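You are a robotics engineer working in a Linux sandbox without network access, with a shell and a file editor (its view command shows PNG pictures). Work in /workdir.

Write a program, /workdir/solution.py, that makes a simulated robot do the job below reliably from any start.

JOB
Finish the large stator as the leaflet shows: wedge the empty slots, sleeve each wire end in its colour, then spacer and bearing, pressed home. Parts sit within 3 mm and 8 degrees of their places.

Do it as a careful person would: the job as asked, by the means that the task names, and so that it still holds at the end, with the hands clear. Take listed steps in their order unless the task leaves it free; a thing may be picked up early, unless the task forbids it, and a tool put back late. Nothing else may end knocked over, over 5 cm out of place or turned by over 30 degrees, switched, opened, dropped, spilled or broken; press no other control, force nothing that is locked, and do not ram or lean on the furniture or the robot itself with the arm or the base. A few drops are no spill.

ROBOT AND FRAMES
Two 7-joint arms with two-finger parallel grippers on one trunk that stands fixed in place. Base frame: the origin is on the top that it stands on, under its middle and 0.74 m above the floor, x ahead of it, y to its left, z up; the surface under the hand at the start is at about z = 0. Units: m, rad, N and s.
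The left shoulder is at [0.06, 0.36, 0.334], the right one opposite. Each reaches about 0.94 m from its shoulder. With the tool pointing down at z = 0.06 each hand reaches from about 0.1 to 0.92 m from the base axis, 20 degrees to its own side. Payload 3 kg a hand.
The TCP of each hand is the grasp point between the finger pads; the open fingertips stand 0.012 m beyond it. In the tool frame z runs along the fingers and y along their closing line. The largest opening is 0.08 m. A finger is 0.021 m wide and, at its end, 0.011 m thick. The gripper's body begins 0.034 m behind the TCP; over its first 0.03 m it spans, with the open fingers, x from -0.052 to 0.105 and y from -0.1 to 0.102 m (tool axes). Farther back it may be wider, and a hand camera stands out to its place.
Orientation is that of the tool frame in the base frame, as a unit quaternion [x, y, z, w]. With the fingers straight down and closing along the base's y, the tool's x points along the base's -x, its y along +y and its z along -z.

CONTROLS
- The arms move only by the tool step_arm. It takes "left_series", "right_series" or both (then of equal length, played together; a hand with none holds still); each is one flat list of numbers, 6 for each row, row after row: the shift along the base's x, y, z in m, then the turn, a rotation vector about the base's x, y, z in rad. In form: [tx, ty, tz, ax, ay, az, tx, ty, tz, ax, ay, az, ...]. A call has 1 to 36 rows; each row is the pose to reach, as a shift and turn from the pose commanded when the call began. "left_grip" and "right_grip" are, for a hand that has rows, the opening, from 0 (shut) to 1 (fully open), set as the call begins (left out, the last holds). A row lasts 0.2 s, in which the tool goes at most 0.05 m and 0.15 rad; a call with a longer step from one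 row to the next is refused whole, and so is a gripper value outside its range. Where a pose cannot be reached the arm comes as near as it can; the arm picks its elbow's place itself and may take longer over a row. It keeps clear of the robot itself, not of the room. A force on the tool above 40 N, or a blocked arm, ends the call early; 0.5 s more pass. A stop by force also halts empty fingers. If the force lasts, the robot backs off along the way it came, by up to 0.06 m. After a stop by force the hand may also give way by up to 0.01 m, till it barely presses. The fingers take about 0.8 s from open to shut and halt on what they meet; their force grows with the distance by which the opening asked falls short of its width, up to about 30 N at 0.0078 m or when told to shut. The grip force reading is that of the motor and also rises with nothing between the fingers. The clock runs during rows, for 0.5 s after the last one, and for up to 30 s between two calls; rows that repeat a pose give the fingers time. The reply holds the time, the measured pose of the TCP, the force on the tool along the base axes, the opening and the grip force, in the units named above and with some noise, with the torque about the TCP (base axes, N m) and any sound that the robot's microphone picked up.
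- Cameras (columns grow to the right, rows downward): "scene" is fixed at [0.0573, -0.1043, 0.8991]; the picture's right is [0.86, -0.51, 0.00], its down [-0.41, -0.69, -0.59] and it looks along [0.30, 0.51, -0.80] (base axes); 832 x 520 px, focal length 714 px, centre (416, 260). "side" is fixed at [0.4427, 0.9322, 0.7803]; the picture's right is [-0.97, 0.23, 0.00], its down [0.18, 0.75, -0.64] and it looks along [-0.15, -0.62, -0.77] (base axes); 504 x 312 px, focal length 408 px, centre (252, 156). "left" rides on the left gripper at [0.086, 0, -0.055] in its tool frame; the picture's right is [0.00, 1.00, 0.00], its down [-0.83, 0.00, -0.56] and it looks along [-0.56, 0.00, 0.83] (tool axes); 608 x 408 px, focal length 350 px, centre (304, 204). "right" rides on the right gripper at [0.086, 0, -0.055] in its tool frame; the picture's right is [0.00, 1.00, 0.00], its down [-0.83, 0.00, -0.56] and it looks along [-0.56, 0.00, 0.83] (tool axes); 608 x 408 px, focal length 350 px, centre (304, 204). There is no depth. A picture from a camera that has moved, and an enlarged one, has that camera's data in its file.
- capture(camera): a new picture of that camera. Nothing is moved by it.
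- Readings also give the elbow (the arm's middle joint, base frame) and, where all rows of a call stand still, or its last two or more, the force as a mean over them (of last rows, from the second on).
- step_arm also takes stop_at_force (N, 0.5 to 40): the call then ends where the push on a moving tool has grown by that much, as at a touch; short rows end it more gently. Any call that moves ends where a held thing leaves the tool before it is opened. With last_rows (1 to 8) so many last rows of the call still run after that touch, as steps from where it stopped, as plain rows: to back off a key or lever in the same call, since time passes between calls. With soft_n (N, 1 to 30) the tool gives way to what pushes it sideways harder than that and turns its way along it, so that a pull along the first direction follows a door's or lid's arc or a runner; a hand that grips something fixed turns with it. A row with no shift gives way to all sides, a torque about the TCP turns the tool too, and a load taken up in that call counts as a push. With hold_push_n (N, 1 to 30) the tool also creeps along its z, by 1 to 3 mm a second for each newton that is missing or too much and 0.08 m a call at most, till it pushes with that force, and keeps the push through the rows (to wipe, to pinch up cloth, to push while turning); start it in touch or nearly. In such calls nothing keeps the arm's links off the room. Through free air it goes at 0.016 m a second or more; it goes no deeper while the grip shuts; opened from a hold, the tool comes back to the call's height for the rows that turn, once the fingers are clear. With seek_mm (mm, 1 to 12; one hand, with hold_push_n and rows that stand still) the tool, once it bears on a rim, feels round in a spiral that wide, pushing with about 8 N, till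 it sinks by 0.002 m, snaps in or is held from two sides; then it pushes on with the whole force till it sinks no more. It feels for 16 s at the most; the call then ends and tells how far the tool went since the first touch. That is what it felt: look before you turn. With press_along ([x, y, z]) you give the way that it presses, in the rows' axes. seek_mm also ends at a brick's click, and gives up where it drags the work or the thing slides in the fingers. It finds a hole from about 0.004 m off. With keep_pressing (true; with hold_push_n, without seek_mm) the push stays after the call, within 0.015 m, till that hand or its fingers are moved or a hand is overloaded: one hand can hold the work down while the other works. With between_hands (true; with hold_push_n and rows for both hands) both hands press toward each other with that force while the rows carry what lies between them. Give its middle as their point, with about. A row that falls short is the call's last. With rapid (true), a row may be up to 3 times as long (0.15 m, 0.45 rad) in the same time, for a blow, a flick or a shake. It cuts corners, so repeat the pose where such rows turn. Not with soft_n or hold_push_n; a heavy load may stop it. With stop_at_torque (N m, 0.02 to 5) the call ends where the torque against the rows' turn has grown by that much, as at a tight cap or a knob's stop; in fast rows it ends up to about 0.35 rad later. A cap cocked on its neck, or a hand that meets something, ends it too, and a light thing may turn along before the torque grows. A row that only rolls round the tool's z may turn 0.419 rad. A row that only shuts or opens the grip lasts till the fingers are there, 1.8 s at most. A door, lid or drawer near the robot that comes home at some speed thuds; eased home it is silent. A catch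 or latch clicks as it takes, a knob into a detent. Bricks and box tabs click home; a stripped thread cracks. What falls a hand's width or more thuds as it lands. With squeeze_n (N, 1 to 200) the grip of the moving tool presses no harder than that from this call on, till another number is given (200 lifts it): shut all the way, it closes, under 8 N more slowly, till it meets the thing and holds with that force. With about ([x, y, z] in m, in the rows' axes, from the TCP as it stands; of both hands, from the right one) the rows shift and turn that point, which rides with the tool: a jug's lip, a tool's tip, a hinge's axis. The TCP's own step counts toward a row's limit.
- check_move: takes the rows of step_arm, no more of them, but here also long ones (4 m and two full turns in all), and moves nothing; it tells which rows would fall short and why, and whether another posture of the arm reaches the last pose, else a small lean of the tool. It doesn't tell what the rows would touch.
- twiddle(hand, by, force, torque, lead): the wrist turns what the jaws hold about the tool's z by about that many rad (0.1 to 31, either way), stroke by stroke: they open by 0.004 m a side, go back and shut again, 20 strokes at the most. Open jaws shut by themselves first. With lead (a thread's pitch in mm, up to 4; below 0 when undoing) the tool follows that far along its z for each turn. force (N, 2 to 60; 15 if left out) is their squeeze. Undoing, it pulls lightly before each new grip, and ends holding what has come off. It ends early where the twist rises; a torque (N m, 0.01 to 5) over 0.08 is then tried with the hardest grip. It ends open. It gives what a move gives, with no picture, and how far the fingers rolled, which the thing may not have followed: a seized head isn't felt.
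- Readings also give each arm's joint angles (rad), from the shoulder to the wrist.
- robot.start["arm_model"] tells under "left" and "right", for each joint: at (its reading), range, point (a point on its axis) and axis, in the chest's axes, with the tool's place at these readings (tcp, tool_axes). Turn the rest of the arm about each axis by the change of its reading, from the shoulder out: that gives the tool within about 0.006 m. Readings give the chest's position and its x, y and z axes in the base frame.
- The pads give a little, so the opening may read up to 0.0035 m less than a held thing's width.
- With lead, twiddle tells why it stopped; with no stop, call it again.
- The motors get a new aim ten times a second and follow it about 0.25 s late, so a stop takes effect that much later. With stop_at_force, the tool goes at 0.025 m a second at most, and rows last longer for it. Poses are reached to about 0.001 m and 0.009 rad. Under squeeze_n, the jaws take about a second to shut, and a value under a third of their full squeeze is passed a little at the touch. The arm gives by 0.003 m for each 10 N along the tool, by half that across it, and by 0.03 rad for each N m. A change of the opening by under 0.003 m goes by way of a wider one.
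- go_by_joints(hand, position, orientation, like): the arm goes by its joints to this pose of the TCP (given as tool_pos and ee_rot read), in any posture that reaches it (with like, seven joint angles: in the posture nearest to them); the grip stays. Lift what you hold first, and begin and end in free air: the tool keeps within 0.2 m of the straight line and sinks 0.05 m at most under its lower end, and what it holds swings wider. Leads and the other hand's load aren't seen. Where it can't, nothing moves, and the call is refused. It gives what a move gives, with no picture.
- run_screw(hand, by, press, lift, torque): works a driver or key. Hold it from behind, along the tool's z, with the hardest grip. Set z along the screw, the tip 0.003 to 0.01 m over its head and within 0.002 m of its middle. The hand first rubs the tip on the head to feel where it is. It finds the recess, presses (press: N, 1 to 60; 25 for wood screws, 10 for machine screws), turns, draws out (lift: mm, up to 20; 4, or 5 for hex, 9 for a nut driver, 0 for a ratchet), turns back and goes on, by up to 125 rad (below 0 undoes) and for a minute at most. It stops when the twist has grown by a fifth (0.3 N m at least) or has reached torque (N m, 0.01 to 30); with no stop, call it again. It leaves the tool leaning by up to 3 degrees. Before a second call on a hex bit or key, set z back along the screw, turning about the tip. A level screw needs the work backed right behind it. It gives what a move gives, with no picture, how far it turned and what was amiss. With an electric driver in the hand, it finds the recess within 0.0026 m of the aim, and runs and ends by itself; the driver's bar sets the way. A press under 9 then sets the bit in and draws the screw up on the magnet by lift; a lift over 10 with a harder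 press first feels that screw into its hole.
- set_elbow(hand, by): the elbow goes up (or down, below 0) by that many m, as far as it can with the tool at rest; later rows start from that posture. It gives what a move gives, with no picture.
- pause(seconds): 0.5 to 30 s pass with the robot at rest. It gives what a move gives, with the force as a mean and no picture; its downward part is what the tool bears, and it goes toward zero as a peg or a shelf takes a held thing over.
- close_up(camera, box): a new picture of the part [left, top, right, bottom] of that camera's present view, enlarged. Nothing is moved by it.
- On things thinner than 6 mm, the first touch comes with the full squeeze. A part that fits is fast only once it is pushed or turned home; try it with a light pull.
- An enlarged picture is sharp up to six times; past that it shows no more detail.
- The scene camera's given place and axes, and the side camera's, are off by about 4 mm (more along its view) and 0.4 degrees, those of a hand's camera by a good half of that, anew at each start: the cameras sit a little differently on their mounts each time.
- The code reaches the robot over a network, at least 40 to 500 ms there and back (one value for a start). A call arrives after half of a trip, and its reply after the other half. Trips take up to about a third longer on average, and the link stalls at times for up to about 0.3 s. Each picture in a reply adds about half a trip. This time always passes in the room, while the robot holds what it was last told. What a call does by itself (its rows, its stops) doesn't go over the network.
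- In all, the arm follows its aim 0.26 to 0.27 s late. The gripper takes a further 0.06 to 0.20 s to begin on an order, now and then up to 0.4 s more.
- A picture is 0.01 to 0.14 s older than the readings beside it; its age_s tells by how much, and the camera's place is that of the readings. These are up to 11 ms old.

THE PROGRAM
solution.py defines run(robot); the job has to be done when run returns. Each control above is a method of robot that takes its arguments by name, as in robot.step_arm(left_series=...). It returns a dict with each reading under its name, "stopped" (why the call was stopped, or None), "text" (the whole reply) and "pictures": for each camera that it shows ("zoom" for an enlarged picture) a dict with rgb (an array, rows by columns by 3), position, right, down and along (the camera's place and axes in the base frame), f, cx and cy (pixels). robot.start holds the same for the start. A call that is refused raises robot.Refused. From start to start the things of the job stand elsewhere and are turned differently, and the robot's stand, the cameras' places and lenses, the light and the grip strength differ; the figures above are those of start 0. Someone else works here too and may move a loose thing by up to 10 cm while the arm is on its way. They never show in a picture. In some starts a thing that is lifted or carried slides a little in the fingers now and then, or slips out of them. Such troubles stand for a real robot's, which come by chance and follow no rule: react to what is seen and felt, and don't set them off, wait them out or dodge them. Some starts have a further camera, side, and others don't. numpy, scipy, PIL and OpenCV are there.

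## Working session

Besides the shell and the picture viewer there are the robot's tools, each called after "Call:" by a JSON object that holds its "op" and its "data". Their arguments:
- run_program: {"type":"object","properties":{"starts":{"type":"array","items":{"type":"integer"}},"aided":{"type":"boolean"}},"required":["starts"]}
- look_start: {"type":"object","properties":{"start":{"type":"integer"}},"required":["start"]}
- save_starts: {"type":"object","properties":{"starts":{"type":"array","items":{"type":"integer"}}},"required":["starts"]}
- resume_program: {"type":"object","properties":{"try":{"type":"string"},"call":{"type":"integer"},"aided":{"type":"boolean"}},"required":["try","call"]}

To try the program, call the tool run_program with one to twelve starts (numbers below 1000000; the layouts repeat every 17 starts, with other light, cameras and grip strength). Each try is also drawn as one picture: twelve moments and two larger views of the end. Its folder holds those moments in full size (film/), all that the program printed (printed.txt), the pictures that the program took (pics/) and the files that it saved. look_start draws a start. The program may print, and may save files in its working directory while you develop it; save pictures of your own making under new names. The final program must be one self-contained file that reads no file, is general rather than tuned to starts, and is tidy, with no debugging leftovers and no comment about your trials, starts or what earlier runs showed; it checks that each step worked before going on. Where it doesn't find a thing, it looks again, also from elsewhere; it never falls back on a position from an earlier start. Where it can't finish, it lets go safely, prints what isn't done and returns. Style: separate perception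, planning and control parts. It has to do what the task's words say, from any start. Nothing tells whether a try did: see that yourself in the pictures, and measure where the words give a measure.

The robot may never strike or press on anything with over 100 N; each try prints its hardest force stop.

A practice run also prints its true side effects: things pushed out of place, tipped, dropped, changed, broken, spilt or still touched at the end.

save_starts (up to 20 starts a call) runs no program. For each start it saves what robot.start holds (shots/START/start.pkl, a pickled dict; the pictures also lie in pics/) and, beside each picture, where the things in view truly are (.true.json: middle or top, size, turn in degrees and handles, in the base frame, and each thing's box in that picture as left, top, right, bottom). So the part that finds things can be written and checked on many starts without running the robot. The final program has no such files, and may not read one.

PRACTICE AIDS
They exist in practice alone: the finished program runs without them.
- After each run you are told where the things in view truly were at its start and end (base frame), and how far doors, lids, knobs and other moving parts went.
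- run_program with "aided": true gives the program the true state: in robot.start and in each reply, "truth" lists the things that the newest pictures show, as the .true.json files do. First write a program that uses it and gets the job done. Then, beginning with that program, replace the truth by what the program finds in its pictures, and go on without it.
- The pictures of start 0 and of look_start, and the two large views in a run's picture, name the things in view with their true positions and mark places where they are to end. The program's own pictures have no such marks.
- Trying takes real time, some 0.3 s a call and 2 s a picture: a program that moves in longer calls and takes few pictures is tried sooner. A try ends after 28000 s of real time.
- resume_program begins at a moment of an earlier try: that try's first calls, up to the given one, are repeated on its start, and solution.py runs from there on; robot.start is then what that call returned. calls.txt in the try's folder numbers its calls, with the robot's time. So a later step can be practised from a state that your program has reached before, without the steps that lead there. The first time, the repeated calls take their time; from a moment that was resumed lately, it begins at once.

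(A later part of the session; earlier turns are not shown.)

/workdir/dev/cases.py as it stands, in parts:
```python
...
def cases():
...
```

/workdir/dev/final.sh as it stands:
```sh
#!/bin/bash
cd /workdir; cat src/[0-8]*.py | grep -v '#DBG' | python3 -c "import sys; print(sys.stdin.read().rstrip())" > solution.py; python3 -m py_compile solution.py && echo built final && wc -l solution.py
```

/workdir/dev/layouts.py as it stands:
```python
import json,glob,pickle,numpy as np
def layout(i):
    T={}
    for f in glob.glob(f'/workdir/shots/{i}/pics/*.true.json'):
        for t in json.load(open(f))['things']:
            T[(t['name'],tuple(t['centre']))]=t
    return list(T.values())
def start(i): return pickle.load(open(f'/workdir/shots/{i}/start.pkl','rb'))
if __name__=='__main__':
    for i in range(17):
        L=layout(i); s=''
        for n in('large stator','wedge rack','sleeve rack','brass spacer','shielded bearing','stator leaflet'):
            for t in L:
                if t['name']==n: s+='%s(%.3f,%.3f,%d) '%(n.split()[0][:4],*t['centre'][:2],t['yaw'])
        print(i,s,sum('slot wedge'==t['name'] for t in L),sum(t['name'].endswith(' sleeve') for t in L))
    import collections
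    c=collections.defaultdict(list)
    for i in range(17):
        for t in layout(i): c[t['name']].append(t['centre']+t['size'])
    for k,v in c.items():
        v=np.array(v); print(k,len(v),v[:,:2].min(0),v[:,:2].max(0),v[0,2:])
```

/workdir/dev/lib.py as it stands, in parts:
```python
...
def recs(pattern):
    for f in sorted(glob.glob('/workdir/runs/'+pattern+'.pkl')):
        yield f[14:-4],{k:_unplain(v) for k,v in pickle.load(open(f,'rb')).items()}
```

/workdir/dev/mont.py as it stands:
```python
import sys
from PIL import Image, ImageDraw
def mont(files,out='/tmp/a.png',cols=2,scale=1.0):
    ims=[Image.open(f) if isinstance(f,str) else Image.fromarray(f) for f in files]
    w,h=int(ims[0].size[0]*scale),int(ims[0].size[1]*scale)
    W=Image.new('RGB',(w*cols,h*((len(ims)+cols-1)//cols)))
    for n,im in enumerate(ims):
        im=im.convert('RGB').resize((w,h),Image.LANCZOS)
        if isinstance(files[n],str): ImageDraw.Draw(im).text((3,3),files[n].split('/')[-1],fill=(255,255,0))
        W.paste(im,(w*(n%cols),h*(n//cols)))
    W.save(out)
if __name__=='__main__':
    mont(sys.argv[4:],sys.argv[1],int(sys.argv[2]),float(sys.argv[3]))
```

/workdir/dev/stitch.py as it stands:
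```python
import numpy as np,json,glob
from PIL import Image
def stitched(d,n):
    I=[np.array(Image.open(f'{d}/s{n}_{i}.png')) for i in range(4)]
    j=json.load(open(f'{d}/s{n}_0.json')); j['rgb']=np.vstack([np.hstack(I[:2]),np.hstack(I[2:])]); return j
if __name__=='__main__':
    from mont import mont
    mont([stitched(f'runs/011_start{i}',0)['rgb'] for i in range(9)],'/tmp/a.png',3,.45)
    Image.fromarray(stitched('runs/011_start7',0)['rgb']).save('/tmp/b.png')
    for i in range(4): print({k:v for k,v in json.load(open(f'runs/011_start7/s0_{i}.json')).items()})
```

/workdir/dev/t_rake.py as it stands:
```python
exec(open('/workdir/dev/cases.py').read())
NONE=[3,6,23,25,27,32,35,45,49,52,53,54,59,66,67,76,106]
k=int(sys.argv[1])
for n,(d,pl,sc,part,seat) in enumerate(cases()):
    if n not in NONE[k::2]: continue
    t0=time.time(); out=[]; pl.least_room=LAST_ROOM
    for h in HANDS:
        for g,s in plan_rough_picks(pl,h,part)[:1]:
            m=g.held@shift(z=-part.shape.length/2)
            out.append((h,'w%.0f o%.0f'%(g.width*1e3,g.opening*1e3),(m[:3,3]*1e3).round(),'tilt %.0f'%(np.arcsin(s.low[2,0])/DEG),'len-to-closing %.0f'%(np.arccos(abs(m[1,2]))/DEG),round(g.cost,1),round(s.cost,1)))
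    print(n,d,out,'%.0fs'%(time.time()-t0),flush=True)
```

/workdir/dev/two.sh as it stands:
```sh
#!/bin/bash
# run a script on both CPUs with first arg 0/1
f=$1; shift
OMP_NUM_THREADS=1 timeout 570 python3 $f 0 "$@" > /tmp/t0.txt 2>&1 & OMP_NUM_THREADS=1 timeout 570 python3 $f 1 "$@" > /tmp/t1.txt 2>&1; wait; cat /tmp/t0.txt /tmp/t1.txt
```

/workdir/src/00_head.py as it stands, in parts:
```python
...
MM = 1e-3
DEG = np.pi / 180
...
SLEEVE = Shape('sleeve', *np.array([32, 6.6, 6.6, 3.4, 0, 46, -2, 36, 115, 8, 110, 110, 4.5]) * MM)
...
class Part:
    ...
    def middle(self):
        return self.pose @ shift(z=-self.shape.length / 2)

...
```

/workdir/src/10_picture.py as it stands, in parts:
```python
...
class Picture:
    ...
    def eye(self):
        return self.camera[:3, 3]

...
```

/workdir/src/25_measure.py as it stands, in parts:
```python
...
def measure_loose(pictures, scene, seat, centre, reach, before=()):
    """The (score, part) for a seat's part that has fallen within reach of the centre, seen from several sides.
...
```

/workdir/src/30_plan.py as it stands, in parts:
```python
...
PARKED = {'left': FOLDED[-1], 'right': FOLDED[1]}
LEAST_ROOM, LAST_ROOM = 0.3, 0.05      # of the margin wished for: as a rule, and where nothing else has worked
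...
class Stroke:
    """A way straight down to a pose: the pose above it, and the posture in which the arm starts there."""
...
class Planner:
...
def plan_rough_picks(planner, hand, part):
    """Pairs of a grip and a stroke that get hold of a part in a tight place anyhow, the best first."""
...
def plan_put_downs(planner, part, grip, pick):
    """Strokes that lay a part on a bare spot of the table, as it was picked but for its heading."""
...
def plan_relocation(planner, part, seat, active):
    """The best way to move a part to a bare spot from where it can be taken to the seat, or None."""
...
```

```bash
cd /workdir; dev/two.sh dev/t_rake.py | cut -c1-260; python3 - <<'EOF'
exec(open('/workdir/dev/cases.py').read())
print(Counter(p.colour if p.shape is not SLEEVE else 'sleeve' for d,pl,sc,p,seat in cases()))
EOF
```

```text
3 s0 black rel[180, -4, 3] r180 leaf3 tilt90 dir91 [] 38s
23 s14 black rel[47, -100, 3] r110 leaf51 tilt90 dir152 [('left', 'w32 o42', array([-9., -0., 11.]), 'tilt 45', 'len-to-closing 6', 7.0, 3.7), ('right', 'w32 o42', array([-9., -0., 11.]), 'tilt 45', 'len-to-closing 6', 7.0, 4.4)] 22s
27 s14 white rel[31, 91, 2] r96 leaf52 tilt90 dir56 [] 35s
35 s2 white rel[0, 20, 79] r20 leaf154 tilt0 dir12 [('left', 'w11 o21', array([-14.,  -1.,  21.]), 'tilt 33', 'len-to-closing 87', 5.9, 4.4), ('right', 'w11 o21', array([ 0.,  2., 24.]), 'tilt -3', 'len-to-closing 81', 5.9, 3.8)] 19s
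49 s7 red rel[-46, 130, 3] r138 leaf153 tilt90 dir99 [('left', 'w7 o27', array([-14.,   6.,   9.]), 'tilt 23', 'len-to-closing 52', 6.7, 7.4), ('right', 'w7 o27', array([-14.,   6.,   8.]), 'tilt 24', 'len-to-closing 52', 6.5, 3.7)] 34s
53 s7 white rel[100, 84, 2] r131 leaf10 tilt90 dir82 [] 38s
59 s1 black rel[60, -117, 3] r132 leaf80 tilt90 dir74 [('left', 'w32 o52', array([ 0., -0., 11.]), 'tilt 2', 'len-to-closing 20', 5.9, 4.2), ('right', 'w32 o52', array([-0., -0., 12.]), 'tilt 2', 'len-to-closing 19', 6.0, 4.2)] 34s
67 s13 blue rel[32, -62, 9] r70 leaf108 tilt90 dir88 [('left', 'w7 o17', array([-2.,  2., 17.]), 'tilt 46', 'len-to-closing 76', 7.8, 3.9), ('right', 'w7 o17', array([-2.,  2., 17.]), 'tilt 46', 'len-to-closing 76', 7.8, 4.4)] 14s
106 s8 white rel[-27, 59, 8] r65 leaf204 tilt90 dir10 [] 24s
6 s0 white rel[179, 39, 14] r183 leaf3 tilt134 dir173 [('left', 'w3 o13', array([ 1., -1., 13.]), 'tilt 31', 'len-to-closing 79', 5.8, 4.2)] 17s
25 s14 white rel[-72, -15, 2] r73 leaf163 tilt90 dir13 [] 36s
32 s2 black rel[50, -107, 3] r118 leaf114 tilt90 dir31 [] 34s
45 s4 white rel[-3, 14, 71] r14 leaf177 tilt90 dir42 [] 32s
52 s7 white rel[84, -47, 2] r96 leaf32 tilt90 dir26 [] 38s
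54 s7 white rel[54, 90, 2] r105 leaf55 tilt90 dir127 [('left', 'w28 o48', array([ 1., -0., 12.]), 'tilt 9', 'len-to-closing 11', 6.1, 4.3), ('right', 'w28 o48', array([ 1., -0., 12.]), 'tilt 9', 'len-to-closing 11', 6.1, 4.0)] 38s
66 s13 yellow rel[13, -108, 3] r109 leaf124 tilt90 dir45 [('left', 'w32 o52', array([ 0., -0., 12.]), 'tilt 6', 'len-to-closing 9', 6.6, 3.9), ('right', 'w32 o52', array([ 0., -0., 12.]), 'tilt -4', 'len-to-closing 12', 6.6, 3.8)] 28s
76 s16 black rel[63, -50, 3] r80 leaf23 tilt90 dir96 [] 32s
Counter({'white': 44, 'sleeve': 43, 'brass': 12, 'steel': 12})
```

```bash
cd /workdir; cat > dev/t_d.py <<'EOF'
exec(open('/workdir/dev/lib.py').read())
log=lambda *a:None
L=list(recs('048_start2/r*_loose'))
for n,r in L[-2:][int(sys.argv[1]):][:1]:
    sc=r['scene']; g=r['guess']; seat=[s for s in sc.seats if s.colour=='white'][0]
    s,part=measure_loose(r['pictures'],sc,seat,g.middle[:3,3],np.array([12,12,16])*MM)
    sc.parts.append(part); print(n,s,part.middle[:3,3],[ (r[:2,3],np.arctan2(r[1,0],r[0,0])/DEG) for r in sc.racks])
    pl=Planner(start(2),sc); pl.postures.update(left=np.array([0,-.7,0,2.5,0,1.2,0]),right=PARKED['right']); pl.least_room=LAST_ROOM
    for k in range(3):
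        P=plan_rough_picks(pl,'left',part); print(len(P),[(round(g.cost+p.cost,1),round(g.width*1e3),round(np.arcsin(p.low[2,0])/DEG)) for g,p in P[:2]])
        if P: print(' puts',len(plan_put_downs(pl,part,*P[0]))); t=plan_relocation(pl,part,seat,'left'); print(' rel',t and t.cost)
        pl.failed.append(Stroke('right',np.eye(4),np.eye(4),np.zeros(7),0,0))
EOF
dev/two.sh dev/t_d.py
```

```text
048_start2/r050_loose 0.8347454575064397 [0.343 0.508 0.002] [(array([0.382, 0.172]), 78.75023550604001), (array([0.297, 0.559]), 99.55215874650389)]
0 []
0 []
0 []
048_start2/r061_loose 0.8466882683466519 [0.342 0.508 0.002] [(array([0.382, 0.173]), 77.84206130694697), (array([0.295, 0.559]), 99.62623806103169)]
0 []
0 []
0 []
```

```bash
cd /workdir; dev/final.sh; python3 - <<'EOF'
import ast,re
src=open('/workdir/solution.py').read(); t=ast.parse(src)
defs=[n.name for n in ast.walk(t) if isinstance(n,(ast.FunctionDef,ast.ClassDef))]
defs+=[x.id for n in t.body if isinstance(n,ast.Assign) for tg in n.targets for x in ast.walk(tg) if isinstance(x,ast.Name)]
defs+=[a.asname or a.name for n in t.body if isinstance(n,(ast.Import,ast.ImportFrom)) for a in n.names]
defs+=[n.attr for n in ast.walk(t) if isinstance(n,ast.Attribute) and isinstance(n.ctx,ast.Store)]
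print('unused',[d for d in set(defs) if len(re.findall(r'\b'+d+r'\b',src))<2])
import builtins,symtable
top={s.get_name() for s in symtable.symtable(src,'s','exec').get_symbols() if s.is_assigned() or s.is_imported() or s.is_namespace()}
def walk(tb):
    for s in tb.get_symbols():
        if s.is_global() and s.get_name() not in top and not hasattr(builtins,s.get_name()): print('undefined',tb.get_name(),s.get_name())
    for c in tb.get_children(): walk(c)
walk(symtable.symtable(src,'s','exec'))
for f in ast.walk(t):
    if isinstance(f,ast.FunctionDef):
        st={n.id for n in ast.walk(f) if isinstance(n,ast.Name) and isinstance(n.ctx,ast.Store)}|{a.arg for a in f.args.args}
        ld={n.id for n in ast.walk(f) if isinstance(n,ast.Name) and isinstance(n.ctx,ast.Load)}
        if st-ld-{'_','self'}: print(f.name,st-ld-{'_','self'})
EOF
awk 'length>120' solution.py; grep -n -i -E "debug|trial|practice|earlier|truth|open\(" solution.py | grep -v "trial[s,)]\| trial\b" | head; sed -n '/def search/,/def take/p' solution.py
```

```text
built final
2006 solution.py
unused ['__str__']
def search_shifts(views, frame, offsets, blur):
    """The best (score, pose) among these shifts of the frame."""
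    scores = np.mean([picture.edge_scores(placed(frame, edges), offsets, blur) for picture, edges in views.items()], 0)
    return scores.max(), shift(*offsets[scores.argmax()]) @ frame


def search_level(views, frame, reach, step, yaws=(0.0,)):
    """The best (score, pose) among level shifts and turns of the frame."""
    offsets = grid(span(reach, step), span(reach, step), [0.0])
    return best(search_shifts(views, yawed(frame, yaw), offsets, 0.4 * step) for yaw in yaws)


def refine(views, frame, sigma, reaches=(1.2 * MM, 0.8 * MM, 0.5 * MM, 0.4 * MM)):
    """The (score, pose) after a fit with these priors: for shifts in the base's axes, and turns in the frame's."""
    def moved(numbers):
        return shift(*numbers[:3]) @ frame @ turn(*numbers[3:])

    def model(numbers, picture):
        return placed(moved(numbers), views[picture])

    fitted = moved(fit_edges(list(views), model, sigma, reaches))
    return np.mean([edge_score(picture, placed(fitted, edges)) for picture, edges in views.items()]), fitted


# ==========================================================================
# Perception: the things of the job
# ==========================================================================

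FIXED = 1e-6           # the prior of a number that is not to be fitted
GOOD_STATOR = 0.35     # the least edge score of the stator
WORK_RADIUS = 0.45     # the parts are sought this far round the stator


def ring_distance(u, v, inner, outer):
    return np.abs(np.hypot(u, v) - (inner + outer) / 2) - (outer - inner) / 2


def match_shape(picture, colour, heights, distance, size, step, yaws=(0.0,), count=4, scene=None):
    """The best places (score, pose) where a colour fills a level shape at these heights, and not its surroundings.

    distance(u, v) is the signed distance from the shape's outline; size bounds the shape.
    With a scene, the heights are those over its ground, and only the green table round the stator counts.
    """
    xs = np.arange(0.0, 0.75, step)
    ys = np.arange(-0.45, 0.90, step) if scene is None else scene.stator[1, 3] + span(WORK_RADIUS, step)
    points = grid(xs, ys, [0.0]).reshape(len(xs), len(ys), 3)
    if scene is not None:
        points[..., 2] = scene.ground(points)
    seen = np.min([picture.is_colour(colour, points + [0, 0, height]) for height in heights], 0)
    if colour == 'black':      # so is the shade: only what is darker than its surroundings counts
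        level = picture.sample(picture.rgb, points + [0, 0, heights[0]]).max(-1)
        seen *= level < 0.85 * uniform_filter(level, round(25 * MM / step))
    x, y = np.meshgrid(span(size + 8 * step, step), span(size + 8 * step, step), indexing='ij')
    scores, best_yaw = np.full(seen.shape, -np.inf), np.zeros(seen.shape)
    for yaw in yaws:
        away = distance(x * np.cos(yaw) + y * np.sin(yaw), y * np.cos(yaw) - x * np.sin(yaw)) / step
        inside, around = away < 0, (away > 1.5) & (away < 7)
        score = cv2.filter2D(seen, -1, inside / inside.sum() - around / around.sum(), borderType=cv2.BORDER_CONSTANT)
        best_yaw[score > scores] = yaw
        scores = np.maximum(scores, score)
    if scene is not None:
        away = np.linalg.norm(points[..., :2] - scene.stator[:2, 3], axis=-1)
        table = np.maximum(picture.is_colour('table', points), points[..., 2] > 0)
        scores -= 0.5 * away
        scores[(away < STATOR_RADIUS) | (away > WORK_RADIUS) | (cv2.blur(table, x.shape) < 0.25)] = -np.inf
        scores[scene.behind_leaflet(points)] = -np.inf
    matches = []
    for _ in range(count):
        i, j = np.unravel_index(scores.argmax(), scores.shape)
        matches.append((scores[i, j], pose(points[i, j]) @ turn(z=best_yaw[i, j])))
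        scores[np.hypot(*np.meshgrid(xs - xs[i], ys - ys[j], indexing='ij')) < size] = -np.inf
    return matches


def find_stator(picture):
    """The large stator: a copper ring whose rim, wedges and collars lie as in the model."""
    matches = match_shape(picture, 'copper', [WINDING_TOP], lambda u, v: ring_distance(u, v, 24 * MM, 49 * MM),
                          50 * MM, 2 * MM)
    views = {picture: stator_edges()[::2]}
    score, frame = best(search_level(views, frame, 6 * MM, MM, span(45 * DEG, 3 * DEG)) for _, frame in matches)
    return frame if score > GOOD_STATOR else None


def find_leaflet(picture, stator):
    """The middle of the foot of the leaflet behind the stator, with x pointing into it."""
    def table_round_foot(u, v):
        inward = np.minimum(u, LEAFLET_WIDTH / 2 - np.abs(v))
        return np.where((u > 16 * MM) | (inward < -16 * MM), np.nan, inward)

    matches = match_shape(picture, 'table', [0.0], table_round_foot, LEAFLET_WIDTH / 2 + 20 * MM, 3 * MM,
                          span(40 * DEG, 1.5 * DEG), 3)
    matches = [frame for score, frame in matches
               if score > 0.6 and carried(np.linalg.inv(frame), stator[:3, 3])[0] < -STATOR_RADIUS]
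    return min(matches, key=lambda frame: gap(frame, stator), default=None)


def marks_of(shape):
    """Points, in a part's frame, that show its colour: along its body, or on its face if it is a ring."""
    if shape in RINGS:
        return arc((0, 0, 0), (shape.width + shape.bore) / 4)[:, :3]
    return grid([0.0], span(0.15 * shape.width, 0.15 * shape.width), -np.linspace(6, 24, 7) * MM)


def colour_share(picture, part):
    """The share of the part that shows its colour.  The flanks of a standing wedge are in the shade: its top counts."""
    marks = marks_of(part.shape) * [1, 1, 0.06 if part.shape is WEDGE and part.upright else 1]
    return picture.is_colour(part.colour, carried(part.pose, marks)).mean()


def likeness(pictures, part):
    """How well the part's edges and colour, at its pose, agree with the pictures: from 0 to 1."""
    views = views_of(pictures, part.shape, part.pose, part.plain)
    edges = sum(edge_score(picture, placed(part.pose, edges)) for picture, edges in views.items())
    return max(edges, 0) * sum(colour_share(picture, part) for picture in pictures) / max(len(pictures), 1) ** 2


def find_racks(picture, stator):
    """The wooden racks round the stator, and the wedges and sleeves that stand in them."""
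    matches = match_shape(picture, 'wood', [RACK_TOP - MM],
                          lambda u, v: box_distance(u, v, RACK_LENGTH / 2, RACK_WIDTH / 2),
                          RACK_LENGTH / 2 + 4 * MM, 2 * MM, np.arange(0, 180, 3) * DEG)
    outline = np.vstack([line((-RACK_LENGTH / 2, s * RACK_WIDTH / 2, 0), (RACK_LENGTH / 2, s * RACK_WIDTH / 2, 0), 30)
                         for s in (-1, 1)]
                        + [line((s * RACK_LENGTH / 2, -RACK_WIDTH / 2, 0), (s * RACK_LENGTH / 2, RACK_WIDTH / 2, 0), 12)
                           for s in (-1, 1)]) + [0, 0, RACK_TOP - MM, 0, 0, 0]
    racks, parts = [], []
    for score, rack in matches:
        if score < 0.55 or not 0.09 < gap(rack, stator) < WORK_RADIUS:
            continue
        _, rack = refine({picture: outline}, rack, [3 * MM, 3 * MM, FIXED, FIXED, FIXED, 3 * DEG],
                         (4 * MM, 3 * MM, 2 * MM))
        racks.append(rack)
        for station in RACK_STATIONS:
            guesses = [Part(shape, colour, rack @ shift(station + dx, dy, shape.stored))
                       for shape, colour in [(WEDGE, 'white')] + [(SLEEVE, colour) for colour in SLEEVE_COLOURS]
                       for dx, dy in grid(span(2 * MM, MM), span(2 * MM, 2 * MM))]
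            shares = [colour_share(picture, guess) - 10 * gap(guess.pose, rack @ shift(station)) for guess in guesses]
            part = guesses[np.argmax(shares)]
            views = views_of([picture], part.shape, part.pose, part.plain)
            if max(shares) > 0.6 and search_level(views, part.pose, 2 * MM, 0.5 * MM)[0] > 0.42:
                parts.append(part)
    return racks, parts


def guess_upright(picture, scene, shape, colour):
    """Guesses at where a part stands on end."""
    def outline(u, v):
        if shape in RINGS:
            return ring_distance(u, v, shape.bore / 2 + 0.5 * MM, shape.width / 2 - 0.5 * MM)
        return box_distance(u, v, shape.thickness / 2, shape.width / 2)

    heights = shape.length * np.array([1.0] if shape in RINGS else [0.15, 0.85])
    yaws = np.arange(0, 180, 30) * DEG if shape is WEDGE else (0.0,)
    matches = match_shape(picture, colour, heights, outline, max(shape.width / 2, 10 * MM), MM, yaws, 16, scene)
    return [Part(shape, colour, frame @ shift(z=shape.length)) for score, frame in matches if score > 0.2]


def guess_lying(picture, scene, shape, colour):
    """Guesses at where a part lies on its side, or a wedge on its edge."""
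    guesses = []
    for roll, height, width in sides_of(shape):
        matches = match_shape(picture, colour, [height if shape is WEDGE else height / 2],
                              lambda u, v: box_distance(u, v, shape.length / 2, width / 2),
                              max(shape.length, width) / 2 + 2 * MM, MM, np.arange(0, 180, 10) * DEG, 12, scene)
        lying = shift(shape.length / 2, 0, height / 2) @ turn(y=np.pi / 2) @ roll
        guesses += [Part(shape, colour, frame @ lying) for score, frame in matches if score > 0.2]
    return guesses


def attitudes_of(shape):
    """Turns that cover the ways in which a part can point, leaving aside which end is which."""
    pointings = [turn(z=yaw) @ turn(y=lean) for lean in np.arange(0, 91, 15) * DEG
                 for yaw in np.linspace(0, 2 * np.pi, max(round(24 * np.sin(lean)), 1), endpoint=False)
                 if lean < 80 * DEG or yaw < np.pi]
    rolls = np.arange(0, 180, 30) * DEG if shape is WEDGE else (0.0,)
    return [pointing @ turn(z=roll) for pointing in pointings for roll in rolls]


def guess_anyhow(pictures, shape, colour, centre, reach, before):
    """Guesses at a part that may point any way, with its middle within reach of the centre, the best first.

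    The pictures vote for the points in space that have its colour, and those from before vote against them.
    """
    step = 1.5 * MM
    axes = [middle + span(most + (shape.length + shape.width) / 2, step) for middle, most in zip(centre, reach)]
    points, size = grid(*axes), [len(axis) for axis in axes]
    votes = sum(sign / len(group) * picture.is_colour(colour, points.reshape(*size, 3))
                for sign, group in ((1, pictures), (-1, before)) for picture in group)
    within = np.flatnonzero((np.abs(points - centre) <= reach).all(1))
    nearby = uniform_filter(votes, round(shape.width / step)).ravel()[within]
    places, guesses = within[np.argsort(-nearby)[:20000]], []
    for attitude in attitudes_of(shape):
        frame = attitude @ shift(z=shape.length / 2)
        cells = np.round(carried(frame, marks_of(shape)[::2]) / step).astype(int) @ [size[1] * size[2], size[2], 1]
        shares = votes.ravel()[places[:, None] + cells].mean(1)
        likely = np.argsort(-shares)[:1500 if shape in RINGS else 200]
        middles = points[places[likely]]
        first = shift(*middles[0]) @ frame
        scores = shares[likely] * sum(picture.edge_scores(placed(first, edges), middles - middles[0], MM)
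                                      for picture, edges in views_of(pictures, shape, first).items())
        guesses.append((scores.max(), Part(shape, colour, shift(*middles[scores.argmax()]) @ frame)))
    return [guess for _, guess in sorted(guesses, key=lambda guess: -guess[0])]


def find_ring(picture, scene, shape, colour):
    """The spacer or the bearing, if it lies flat on the bare table."""
    views = {picture: np.vstack([arc((0, 0, 0), shape.width / 2, 36), arc((0, 0, 0), shape.bore / 2, 24)])}
    candidates = [(0.62, None)]
    for part in guess_upright(picture, scene, shape, colour):
        score, part.pose = search_level(views, part.pose, 4 * MM, 0.5 * MM)
        if not scene.ground(carried(part.pose, views[picture][:, :3])).any():
            candidates.append((score * colour_share(picture, part), part))
    return best(candidates)[1]


def find_bare_spots(picture, stator):
    """Places near the stator, and well ahead of the trunk, where a hand's breadth of the table is bare."""
    spots = grid(span(0.25, 0.05), span(0.25, 0.05), [0.0]) + stator[:3, 3] * [1, 1, 0]
    spots = spots[spots[:, 0] > 0.18]
    patch = grid(span(40 * MM, 4 * MM), span(40 * MM, 4 * MM), [0.0])
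    return [pose(spot) for spot in spots[picture.is_colour('table', spots[:, None] + patch).mean(1) > 0.97]]


def read_overview(picture, scene):
    """Put the leaflet, racks, waiting parts and bare spots that a picture from above shows into the scene."""
    leaflet = find_leaflet(picture, scene.stator)
    scene.leaflet = scene.leaflet if leaflet is None else leaflet
    scene.racks, scene.parts = find_racks(picture, scene.stator)
    rings = [find_ring(picture, scene, SPACER, 'brass'), find_ring(picture, scene, BEARING, 'steel')]
    scene.parts += [ring for ring in rings if ring]
    scene.spots = find_bare_spots(picture, scene.stator)


def calibrate(pictures, stator):
    """The stator's pose and the camera's mount, from pictures of the stator from several sides."""
    edges = stator_edges()
    stator = shift(z=-stator[2, 3]) @ stator
    sigma = np.array([10 * MM, 10 * MM, FIXED, FIXED, FIXED, 5 * DEG] + [3 * MM] * 3 + [0.3 * DEG] * 3)

    def model(numbers, picture):
        picture.camera = picture.given @ nudge(numbers[6:])
        return placed(stator @ nudge(numbers), edges)

    rough = [search_level({picture: edges[::2]}, stator, 9 * MM, 0.75 * MM, span(3 * DEG, 1.5 * DEG))[1]
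             for picture in pictures]
    seen = [picture.project(carried(frame, edges[::10, :3])) for picture, frame in zip(pictures, rough)]

    def gaps(numbers):
        points = [model(numbers, picture)[::10, :3] for picture in pictures]
        return np.concatenate([(picture.project(at) - pixels).ravel() / picture.scale(at).mean() / (3 * MM)
                               for picture, at, pixels in zip(pictures, points, seen)] + [numbers / sigma])

    numbers = least_squares(gaps, np.zeros(12), x_scale=sigma, loss='soft_l1').x
    numbers = fit_edges(pictures, model, sigma, np.array([2, 1.5, 1, 0.7, 0.5, 0.4]) * MM, numbers)
    score = min(edge_score(picture, model(numbers, picture)) for picture in pictures)
    if score < GOOD_STATOR:
        raise Setback('the stator is not where it was seen')
    return stator @ nudge(numbers), nudge(numbers[6:])


def measure_stator(picture, stator):
    """The stator's pose from close by."""
    edges = stator_edges()
    edges = edges[picture.shows(placed(stator, edges)[:, :3], 8)]
    if len(edges) < 40:
        raise Setback('the stator is out of view')
    _, frame = search_level({picture: edges[::2]}, stator, 6 * MM, 0.75 * MM, span(4 * DEG, 2 * DEG))
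    score, frame = refine({picture: edges}, frame, [MM, MM, 0.5 * MM, FIXED, FIXED, DEG])
< truncated lines 272-1017 >
..., hand, planner):
        self.robot, self.hand, self.planner = robot, hand, planner
        self.reply = robot.start
        self.aim = self.pose
        self.load, self.gripped = None, 0.0      # the held part's corners in the tool frame, and the opening on it
        self.mount, self.cast = None, np.zeros(2)
        self.heard_snap = False
        self.view = robot.start['pictures'][hand]
        self.view_size = np.array(self.view['rgb'].shape[1::-1])
        self.camera = np.linalg.inv(pose(self.pose[:3, 3], planner.chains[hand].tool[:3, :3])) @ camera_pose(self.view)

    def reading(self, name):
        return np.array(self.reply[f'{self.hand}_{name}'])

    @property
    def pose(self):
        return pose(self.reading('tool_pos'), Rotation.from_quat(self.reading('ee_rot')).as_matrix())

    @property
    def posture(self):
        return self.reading('joint angles')

    @property
    def width(self):
        return float(self.reading('width'))

    def note(self, reply, goal):
        """Take in the reply to a move towards the goal.  Returns why it stopped early, or None."""
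        self.reply = reply
        self.planner.postures[self.hand] = self.posture
        stopped = reply['stopped'] or ('out of reach' if 'out of reach' in reply['text'] else None)
        self.aim = self.pose if stopped else goal
        self.heard_snap |= 'snap' in reply['text']
        if self.load is not None and (self.width < self.gripped / 2 or 'left the tool' in reply['text']):
            self.load = None
            raise Slip('the part slipped out of the fingers')
        return stopped

    def travel(self, posture, goal=None):
        """Go through free air to this posture, or to the tool pose that it stands for."""
        boxes = hand_boxes(self.width, self.load)
        route = self.planner.route(self.hand, self.posture, posture, boxes)
        if route is None and self.aim[2, 3] < TRAVEL_HEIGHT - MM:      # there may be one from higher up
            self.rise(TRAVEL_HEIGHT)
            route = self.planner.route(self.hand, self.posture, posture, boxes)
        if route is None:
            raise Setback('there is no clear way for the arm')
        for stop in route:
            self.planner.trails[self.hand].append(self.posture)
            self.hop(stop, goal if stop is route[-1] else None)

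    def hop(self, posture, goal=None):
        """Go straight to a posture by the joints.

        Close to the robot's own body that is refused: such a hop is halved, and its last bit goes by rows.
        """
        tool = self.planner.chains[self.hand].forward(posture[None])[0][0] if goal is None else goal
        try:
            stopped = self.note(self.robot.go_by_joints(
                hand=self.hand, position=floats(tool[:3, 3]), like=floats(posture),
                orientation=floats(Rotation.from_matrix(tool[:3, :3]).as_quat())), tool)
        except self.robot.Refused:
            if np.abs(posture - self.posture).max() > 0.4 and np.linalg.norm(tool - self.aim) > 0.15:
                self.hop((self.posture + posture) / 2)
                return self.hop(posture, goal)
            stopped = self.move(tool) if self.reaches(tool) else 'out of reach'
        if stopped:
            raise Setback(f'the arm did not get there ({stopped})')

    def rows(self, goal, step):
        """Rows of step_arm for a straight line from the commanded pose to the goal."""
        move, twist = goal[:3, 3] - self.aim[:3, 3], rotation_between(self.aim, goal)
        count = int(np.clip(np.ceil(max(np.linalg.norm(move) / step, np.linalg.norm(twist) / 0.1)), 1, 33))
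        return np.linspace(0, 1, count + 1)[1:, None] * np.r_[move, twist]

    def reaches(self, goal):
        reply = self.robot.check_move(**{f'{self.hand}_series': floats(self.rows(goal, 0.02))})
        return not reply.get(f'{self.hand} hand would fall short')

    def move(self, goal, step=0.02, rest=0, opening=None, force=None):
        """Move in a straight line, then rest for some rows.  Returns why it stopped early, or None."""
        rows = self.rows(goal, step)
        order = {f'{self.hand}_series': floats(np.vstack([rows] + [rows[-1]] * rest))}
        if opening is not None:
            order[f'{self.hand}_grip'] = float(min(opening / FULL_OPENING, 1))
        if force is not None:
            order['stop_at_force'] = force
        return self.note(self.robot.step_arm(**order), goal)

    def glide(self, goal):
        """Move through what should be free air, feeling for things in the way, and come to rest."""
        stopped = self.move(goal, 5 * MM, rest=2, force=GUARD)
        if stopped:
            raise Setback(f'something is in the way ({stopped})')

    def rise(self, height):
        """Go straight up to this height, slowly at first."""
        for z, step in ((min(self.aim[2, 3] + 25 * MM, height), 5 * MM), (height, 0.02)):
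            if z > self.aim[2, 3] + MM:
                self.move(shift(z=z - self.aim[2, 3]) @ self.aim, step)

    def grip(self, opening):
        """Set the fingers to this opening and wait till all is at rest.  A jolt halts them: then they try again."""
        if self.move(self.aim, rest=1, opening=opening):
            self.move(self.aim, rest=1, opening=opening)

    def let_go(self, opening):
        self.load = None
        self.grip(opening)

    def picture(self, data):
        """A picture from the hand's camera.  Its place is reckoned from the tool's reading, so that the two agree."""
        position = self.pose[:3, 3] + camera_pose(data)[:3, :3] @ self.camera[:3, :3].T @ self.camera[:3, 3]
        return Picture(dict(data, position=position), np.eye(4) if self.mount is None else self.mount, self.cast)

    def close_up(self, corner, size):
        box = np.round(np.r_[corner, corner + size]).astype(int).tolist()
        return self.robot.close_up(camera=self.hand, box=box)['pictures']['zoom']

    def look(self, points):
        """A picture enlarged as far as it still holds these points."""
        local = carried(np.linalg.inv(self.pose @ self.camera), np.array(points))
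        pixels = [self.view['cx'], self.view['cy']] + self.view['f'] * local[:, :2] / np.maximum(local[:, 2:], 0.01)
        size = self.view_size * np.clip((np.ptp(pixels, axis=0) / self.view_size).max(), 0.2, 1)
        middle = (pixels.min(0) + pixels.max(0)) / 2
        return self.picture(self.close_up(np.clip(middle - size / 2, 0, self.view_size - size), size))

    def overview(self):
        """The camera's whole view at twice its size, from four enlarged quarters."""
        half = self.view_size // 2
        quarters = [[self.close_up(half * (column, row), half) for column in (0, 1)] for row in (0, 1)]
        rgb = np.vstack([np.hstack([quarter['rgb'] for quarter in row]) for row in quarters])
        picture = self.picture(dict(quarters[0][0], rgb=rgb))
        picture.balance()
        self.cast = picture.cast
        return picture


# ==========================================================================
# The job
# ==========================================================================

CLEAR_HEIGHT = 0.42
SURVEY_PLACES = ((0.385, 0.25, 0.55), (0.385, 0.48, 0.45), (0.385, 0.05, 0.45), (0.28, 0.28, 0.45))      # of the camera
TOUCH, PUSH, PRESS = 3.5, 7.0, 15.0
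SURE, DOUBTFUL = 0.45, 0.33      # scores of a fallen part
PROBES = np.array([(0, 0), (0, 0), (1, 0), (-1, 0), (0, 1), (0, -1), (2, 0), (-2, 0), (1, 0), (-1, 0)]) * 1.2 * MM
COSTLY = 13.0      # a part is rather moved to a bare spot first than taken to its seat by a plan that costs more
MOST_TRIES, MOST_SETBACKS = 10, 24


class Job:
    def __init__(self, robot):
        self.robot, self.scene = robot, Scene()
        self.planner = Planner(robot.start, self.scene)
        self.arms = {hand: Arm(robot, hand, self.planner) for hand in HANDS}
        self.arm = self.arms['right']
        self.seat = self.transfer = self.stroke = None      # those under way
        self.held = None      # the pose, in the tool frame, of the part in the fingers
        self.tries, self.set_down = Counter(), []
        self.first_pictures = self.last_pictures = None      # of the stator from all sides

    # Getting about

    def use(self, hand):
        """Let this hand work, with the other one out of its way."""
        if hand != self.arm.hand:
            self.arm.travel(PARKED[self.arm.hand])
            self.arms[hand].reply = self.arm.reply
            self.arm = self.arms[hand]
        if self.arm.mount is None and self.scene.seats:
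            self.study_stator()

    def approach(self, stroke):
        """Go to the top of a stroke, and make sure that the arm can go down it."""
        self.withdraw()
        self.stroke = stroke
        self.arm.travel(stroke.posture, stroke.high)
        if not self.arm.reaches(stroke.low):
            raise Setback('the place is out of reach')

    def withdraw(self):
        """Go back up the stroke that is under way."""
        stroke, self.stroke = self.stroke, None
        if stroke is not None:
            self.arm.rise(stroke.high[2, 3])

    def visit(self, views):
        """Go to one view after another with open fingers, leaving out those that the arm doesn't get to."""
        for view in views:
            try:
                self.arm.travel(view.posture, view.high)
            except Setback:
                continue
            self.arm.grip(FULL_OPENING)
            yield view

    # Looking

    def overviews(self):
        """Pictures of the table from above, from one place after another."""
        self.use('left')
        for place in SURVEY_PLACES:
            tool = pose(place, [[0, 1, 0], [1, 0, 0], [0, 0, -1]]) @ np.linalg.inv(self.arm.camera)
            for _ in self.visit(self.planner.strokes('left', [tool], FULL_OPENING, shortest=0)):
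                yield self.arm.overview()

    def pictures_of(self, points, distances):
        """Close pictures of these points from several sides."""
        views = plan_views(self.planner, self.arm.hand, self.arm.camera, points.mean(0), distances)
        return [self.arm.look(points) for _ in self.visit(views)]

    def stator_outline(self):
        return carried(self.scene.stator, arc((0, 0, RIM_TOP), STATOR_RADIUS + 12 * MM)[:, :3])

    def survey(self):
        """Find the stator, the things round it, and how far the job has come."""
        scene = self.scene
        for picture in self.overviews():
            stator = find_stator(picture)
            if stator is not None:
                scene.stator = stator
                read_overview(picture, scene)
                self.study_stator()
                picture.camera = picture.given @ self.arm.mount
                read_overview(picture, scene)
                return
        raise Setback('the stator is not found')

    def study_stator(self, final=False):
        """Look at the stator from all sides: that gives its pose, the camera's mount, and the state of the seats.

        A fallen part may hide a seat, so those that are done are doubted only at the final look.
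        """
        scene = self.scene
        pictures = self.pictures_of(self.stator_outline(), (0.33, 0.21, 0.21, 0.21))
        self.planner.blind[self.arm.hand] = len(pictures) < 2
        if len(pictures) < 2:
            raise Setback('the arm gets to no place from where to see the stator')
        scene.stator, self.arm.mount = calibrate(pictures, scene.stator)
        self.first_pictures, self.last_pictures = self.first_pictures or pictures, pictures
        if not scene.seats:
            scene.seats = order_seats(self.planner, find_seats(pictures, scene.stator))
        for seat in scene.seats:
            if seat.state != 'home' or (final and seat.shape not in RINGS):
                seat.state = seat_state(pictures, scene.stator, seat)

    def sight_stator(self):
        """Measure the stator anew from where the hand is.  Returns the picture."""
        picture = self.arm.look(self.stator_outline())
        self.scene.stator = measure_stator(picture, self.scene.stator)
        return picture

    def sight_held(self, touched):
        """Measure anew how the part sits in the fingers."""
        arm, shape = self.arm, self.transfer.part.shape
        picture = arm.look(box_round(arm.pose @ self.held, shape, 10 * MM))
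        self.held = measure_held(picture, arm.pose, shape, self.held, arm.width, touched)

    def search(self, seat):
        """Find a part for the seat, wherever it stands or lies.  A doubtful sight of it on the stator comes last."""
        scene, shape = self.scene, seat.shape
        sureness, on_stator = measure_loose(self.last_pictures, scene, seat, scene.stator[:3, 3] + [0, 0, 90 * MM],
                                            np.array([64, 64, 26]) * MM, self.first_pictures)
        if sureness > SURE:
            return [on_stator]
        for picture in self.overviews():
            racks, parts = find_racks(picture, scene.stator)
            scene.racks += [rack for rack in racks if all(gap(rack, known) > RACK_WIDTH / 2 for known in scene.racks)]
            parts = [part for part in parts if part.colour == seat.colour]
            if parts:
                return parts
            fits = guess_loose(picture, scene, seat, self.set_down)
            for guess in [guess for score, guess in fits[:2] if score > DOUBTFUL]:
                pictures = [picture] + self.pictures_of(box_round(guess.pose, shape, 20 * MM), (0.23, 0.23))
                score, part = measure_loose(pictures, scene, seat, guess.middle[:3, 3], np.array([12, 12, 16]) * MM)
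                if score > SURE and scene.has_room_for(part):
                    return [part]
        self.tries[seat] += 1
        if sureness > DOUBTFUL:
            return [on_stator]
        raise Setback('no part for it is found')

    # Handling

    def reach_for(self, transfer):
        """Bring the fingertips down beside the part, steered by a look at it.  Returns that picture."""
        self.use(transfer.pick.hand)
        arm, part, grip, stroke = self.arm, transfer.part, transfer.grip, transfer.pick
        arm.grip(grip.opening)
        self.approach(stroke)
        goal = shift(z=-grip.hover) @ stroke.low
        planned = part.pose = goal @ grip.held
        arm.glide(shift(z=SHORT_STROKE) @ stroke.low)
        picture = arm.look(box_round(part.pose, part.shape, 10 * MM))
        part.pose = measure_part([picture], part)
        goal = pose(part.pose[:3, 3]) @ turn(z=rotation_between(planned, part.pose)[2]) @ pose(-planned[:3, 3]) @ goal
        arm.glide(shift(z=(12 if grip.hover else 22) * MM) @ goal)
        step, force = (0.7 * MM, TOUCH) if grip.hover else (3 * MM, 5.0)
        arm.move(shift(z=-2 * grip.hover) @ goal, step, rest=2, force=force)
        if arm.pose[2, 3] > goal[2, 3] + 3 * MM + grip.hover:
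            raise Setback('the fingers met something')
        return picture

    def take(self, transfer):
```

```bash
cd /workdir; wc -l solution.py; ls runs | tail -5; md5sum solution.py old/final_041.py; python -c "import ast;ast.parse(open('solution.py').read())"
```

```text
2006 solution.py
048_start12
048_start15
048_start2
048_start6
048_start8
525f157a82bc0c6badc7a671dbcb180d  solution.py
561c2fc287c35b08f89209d80396d45d  old/final_041.py
```

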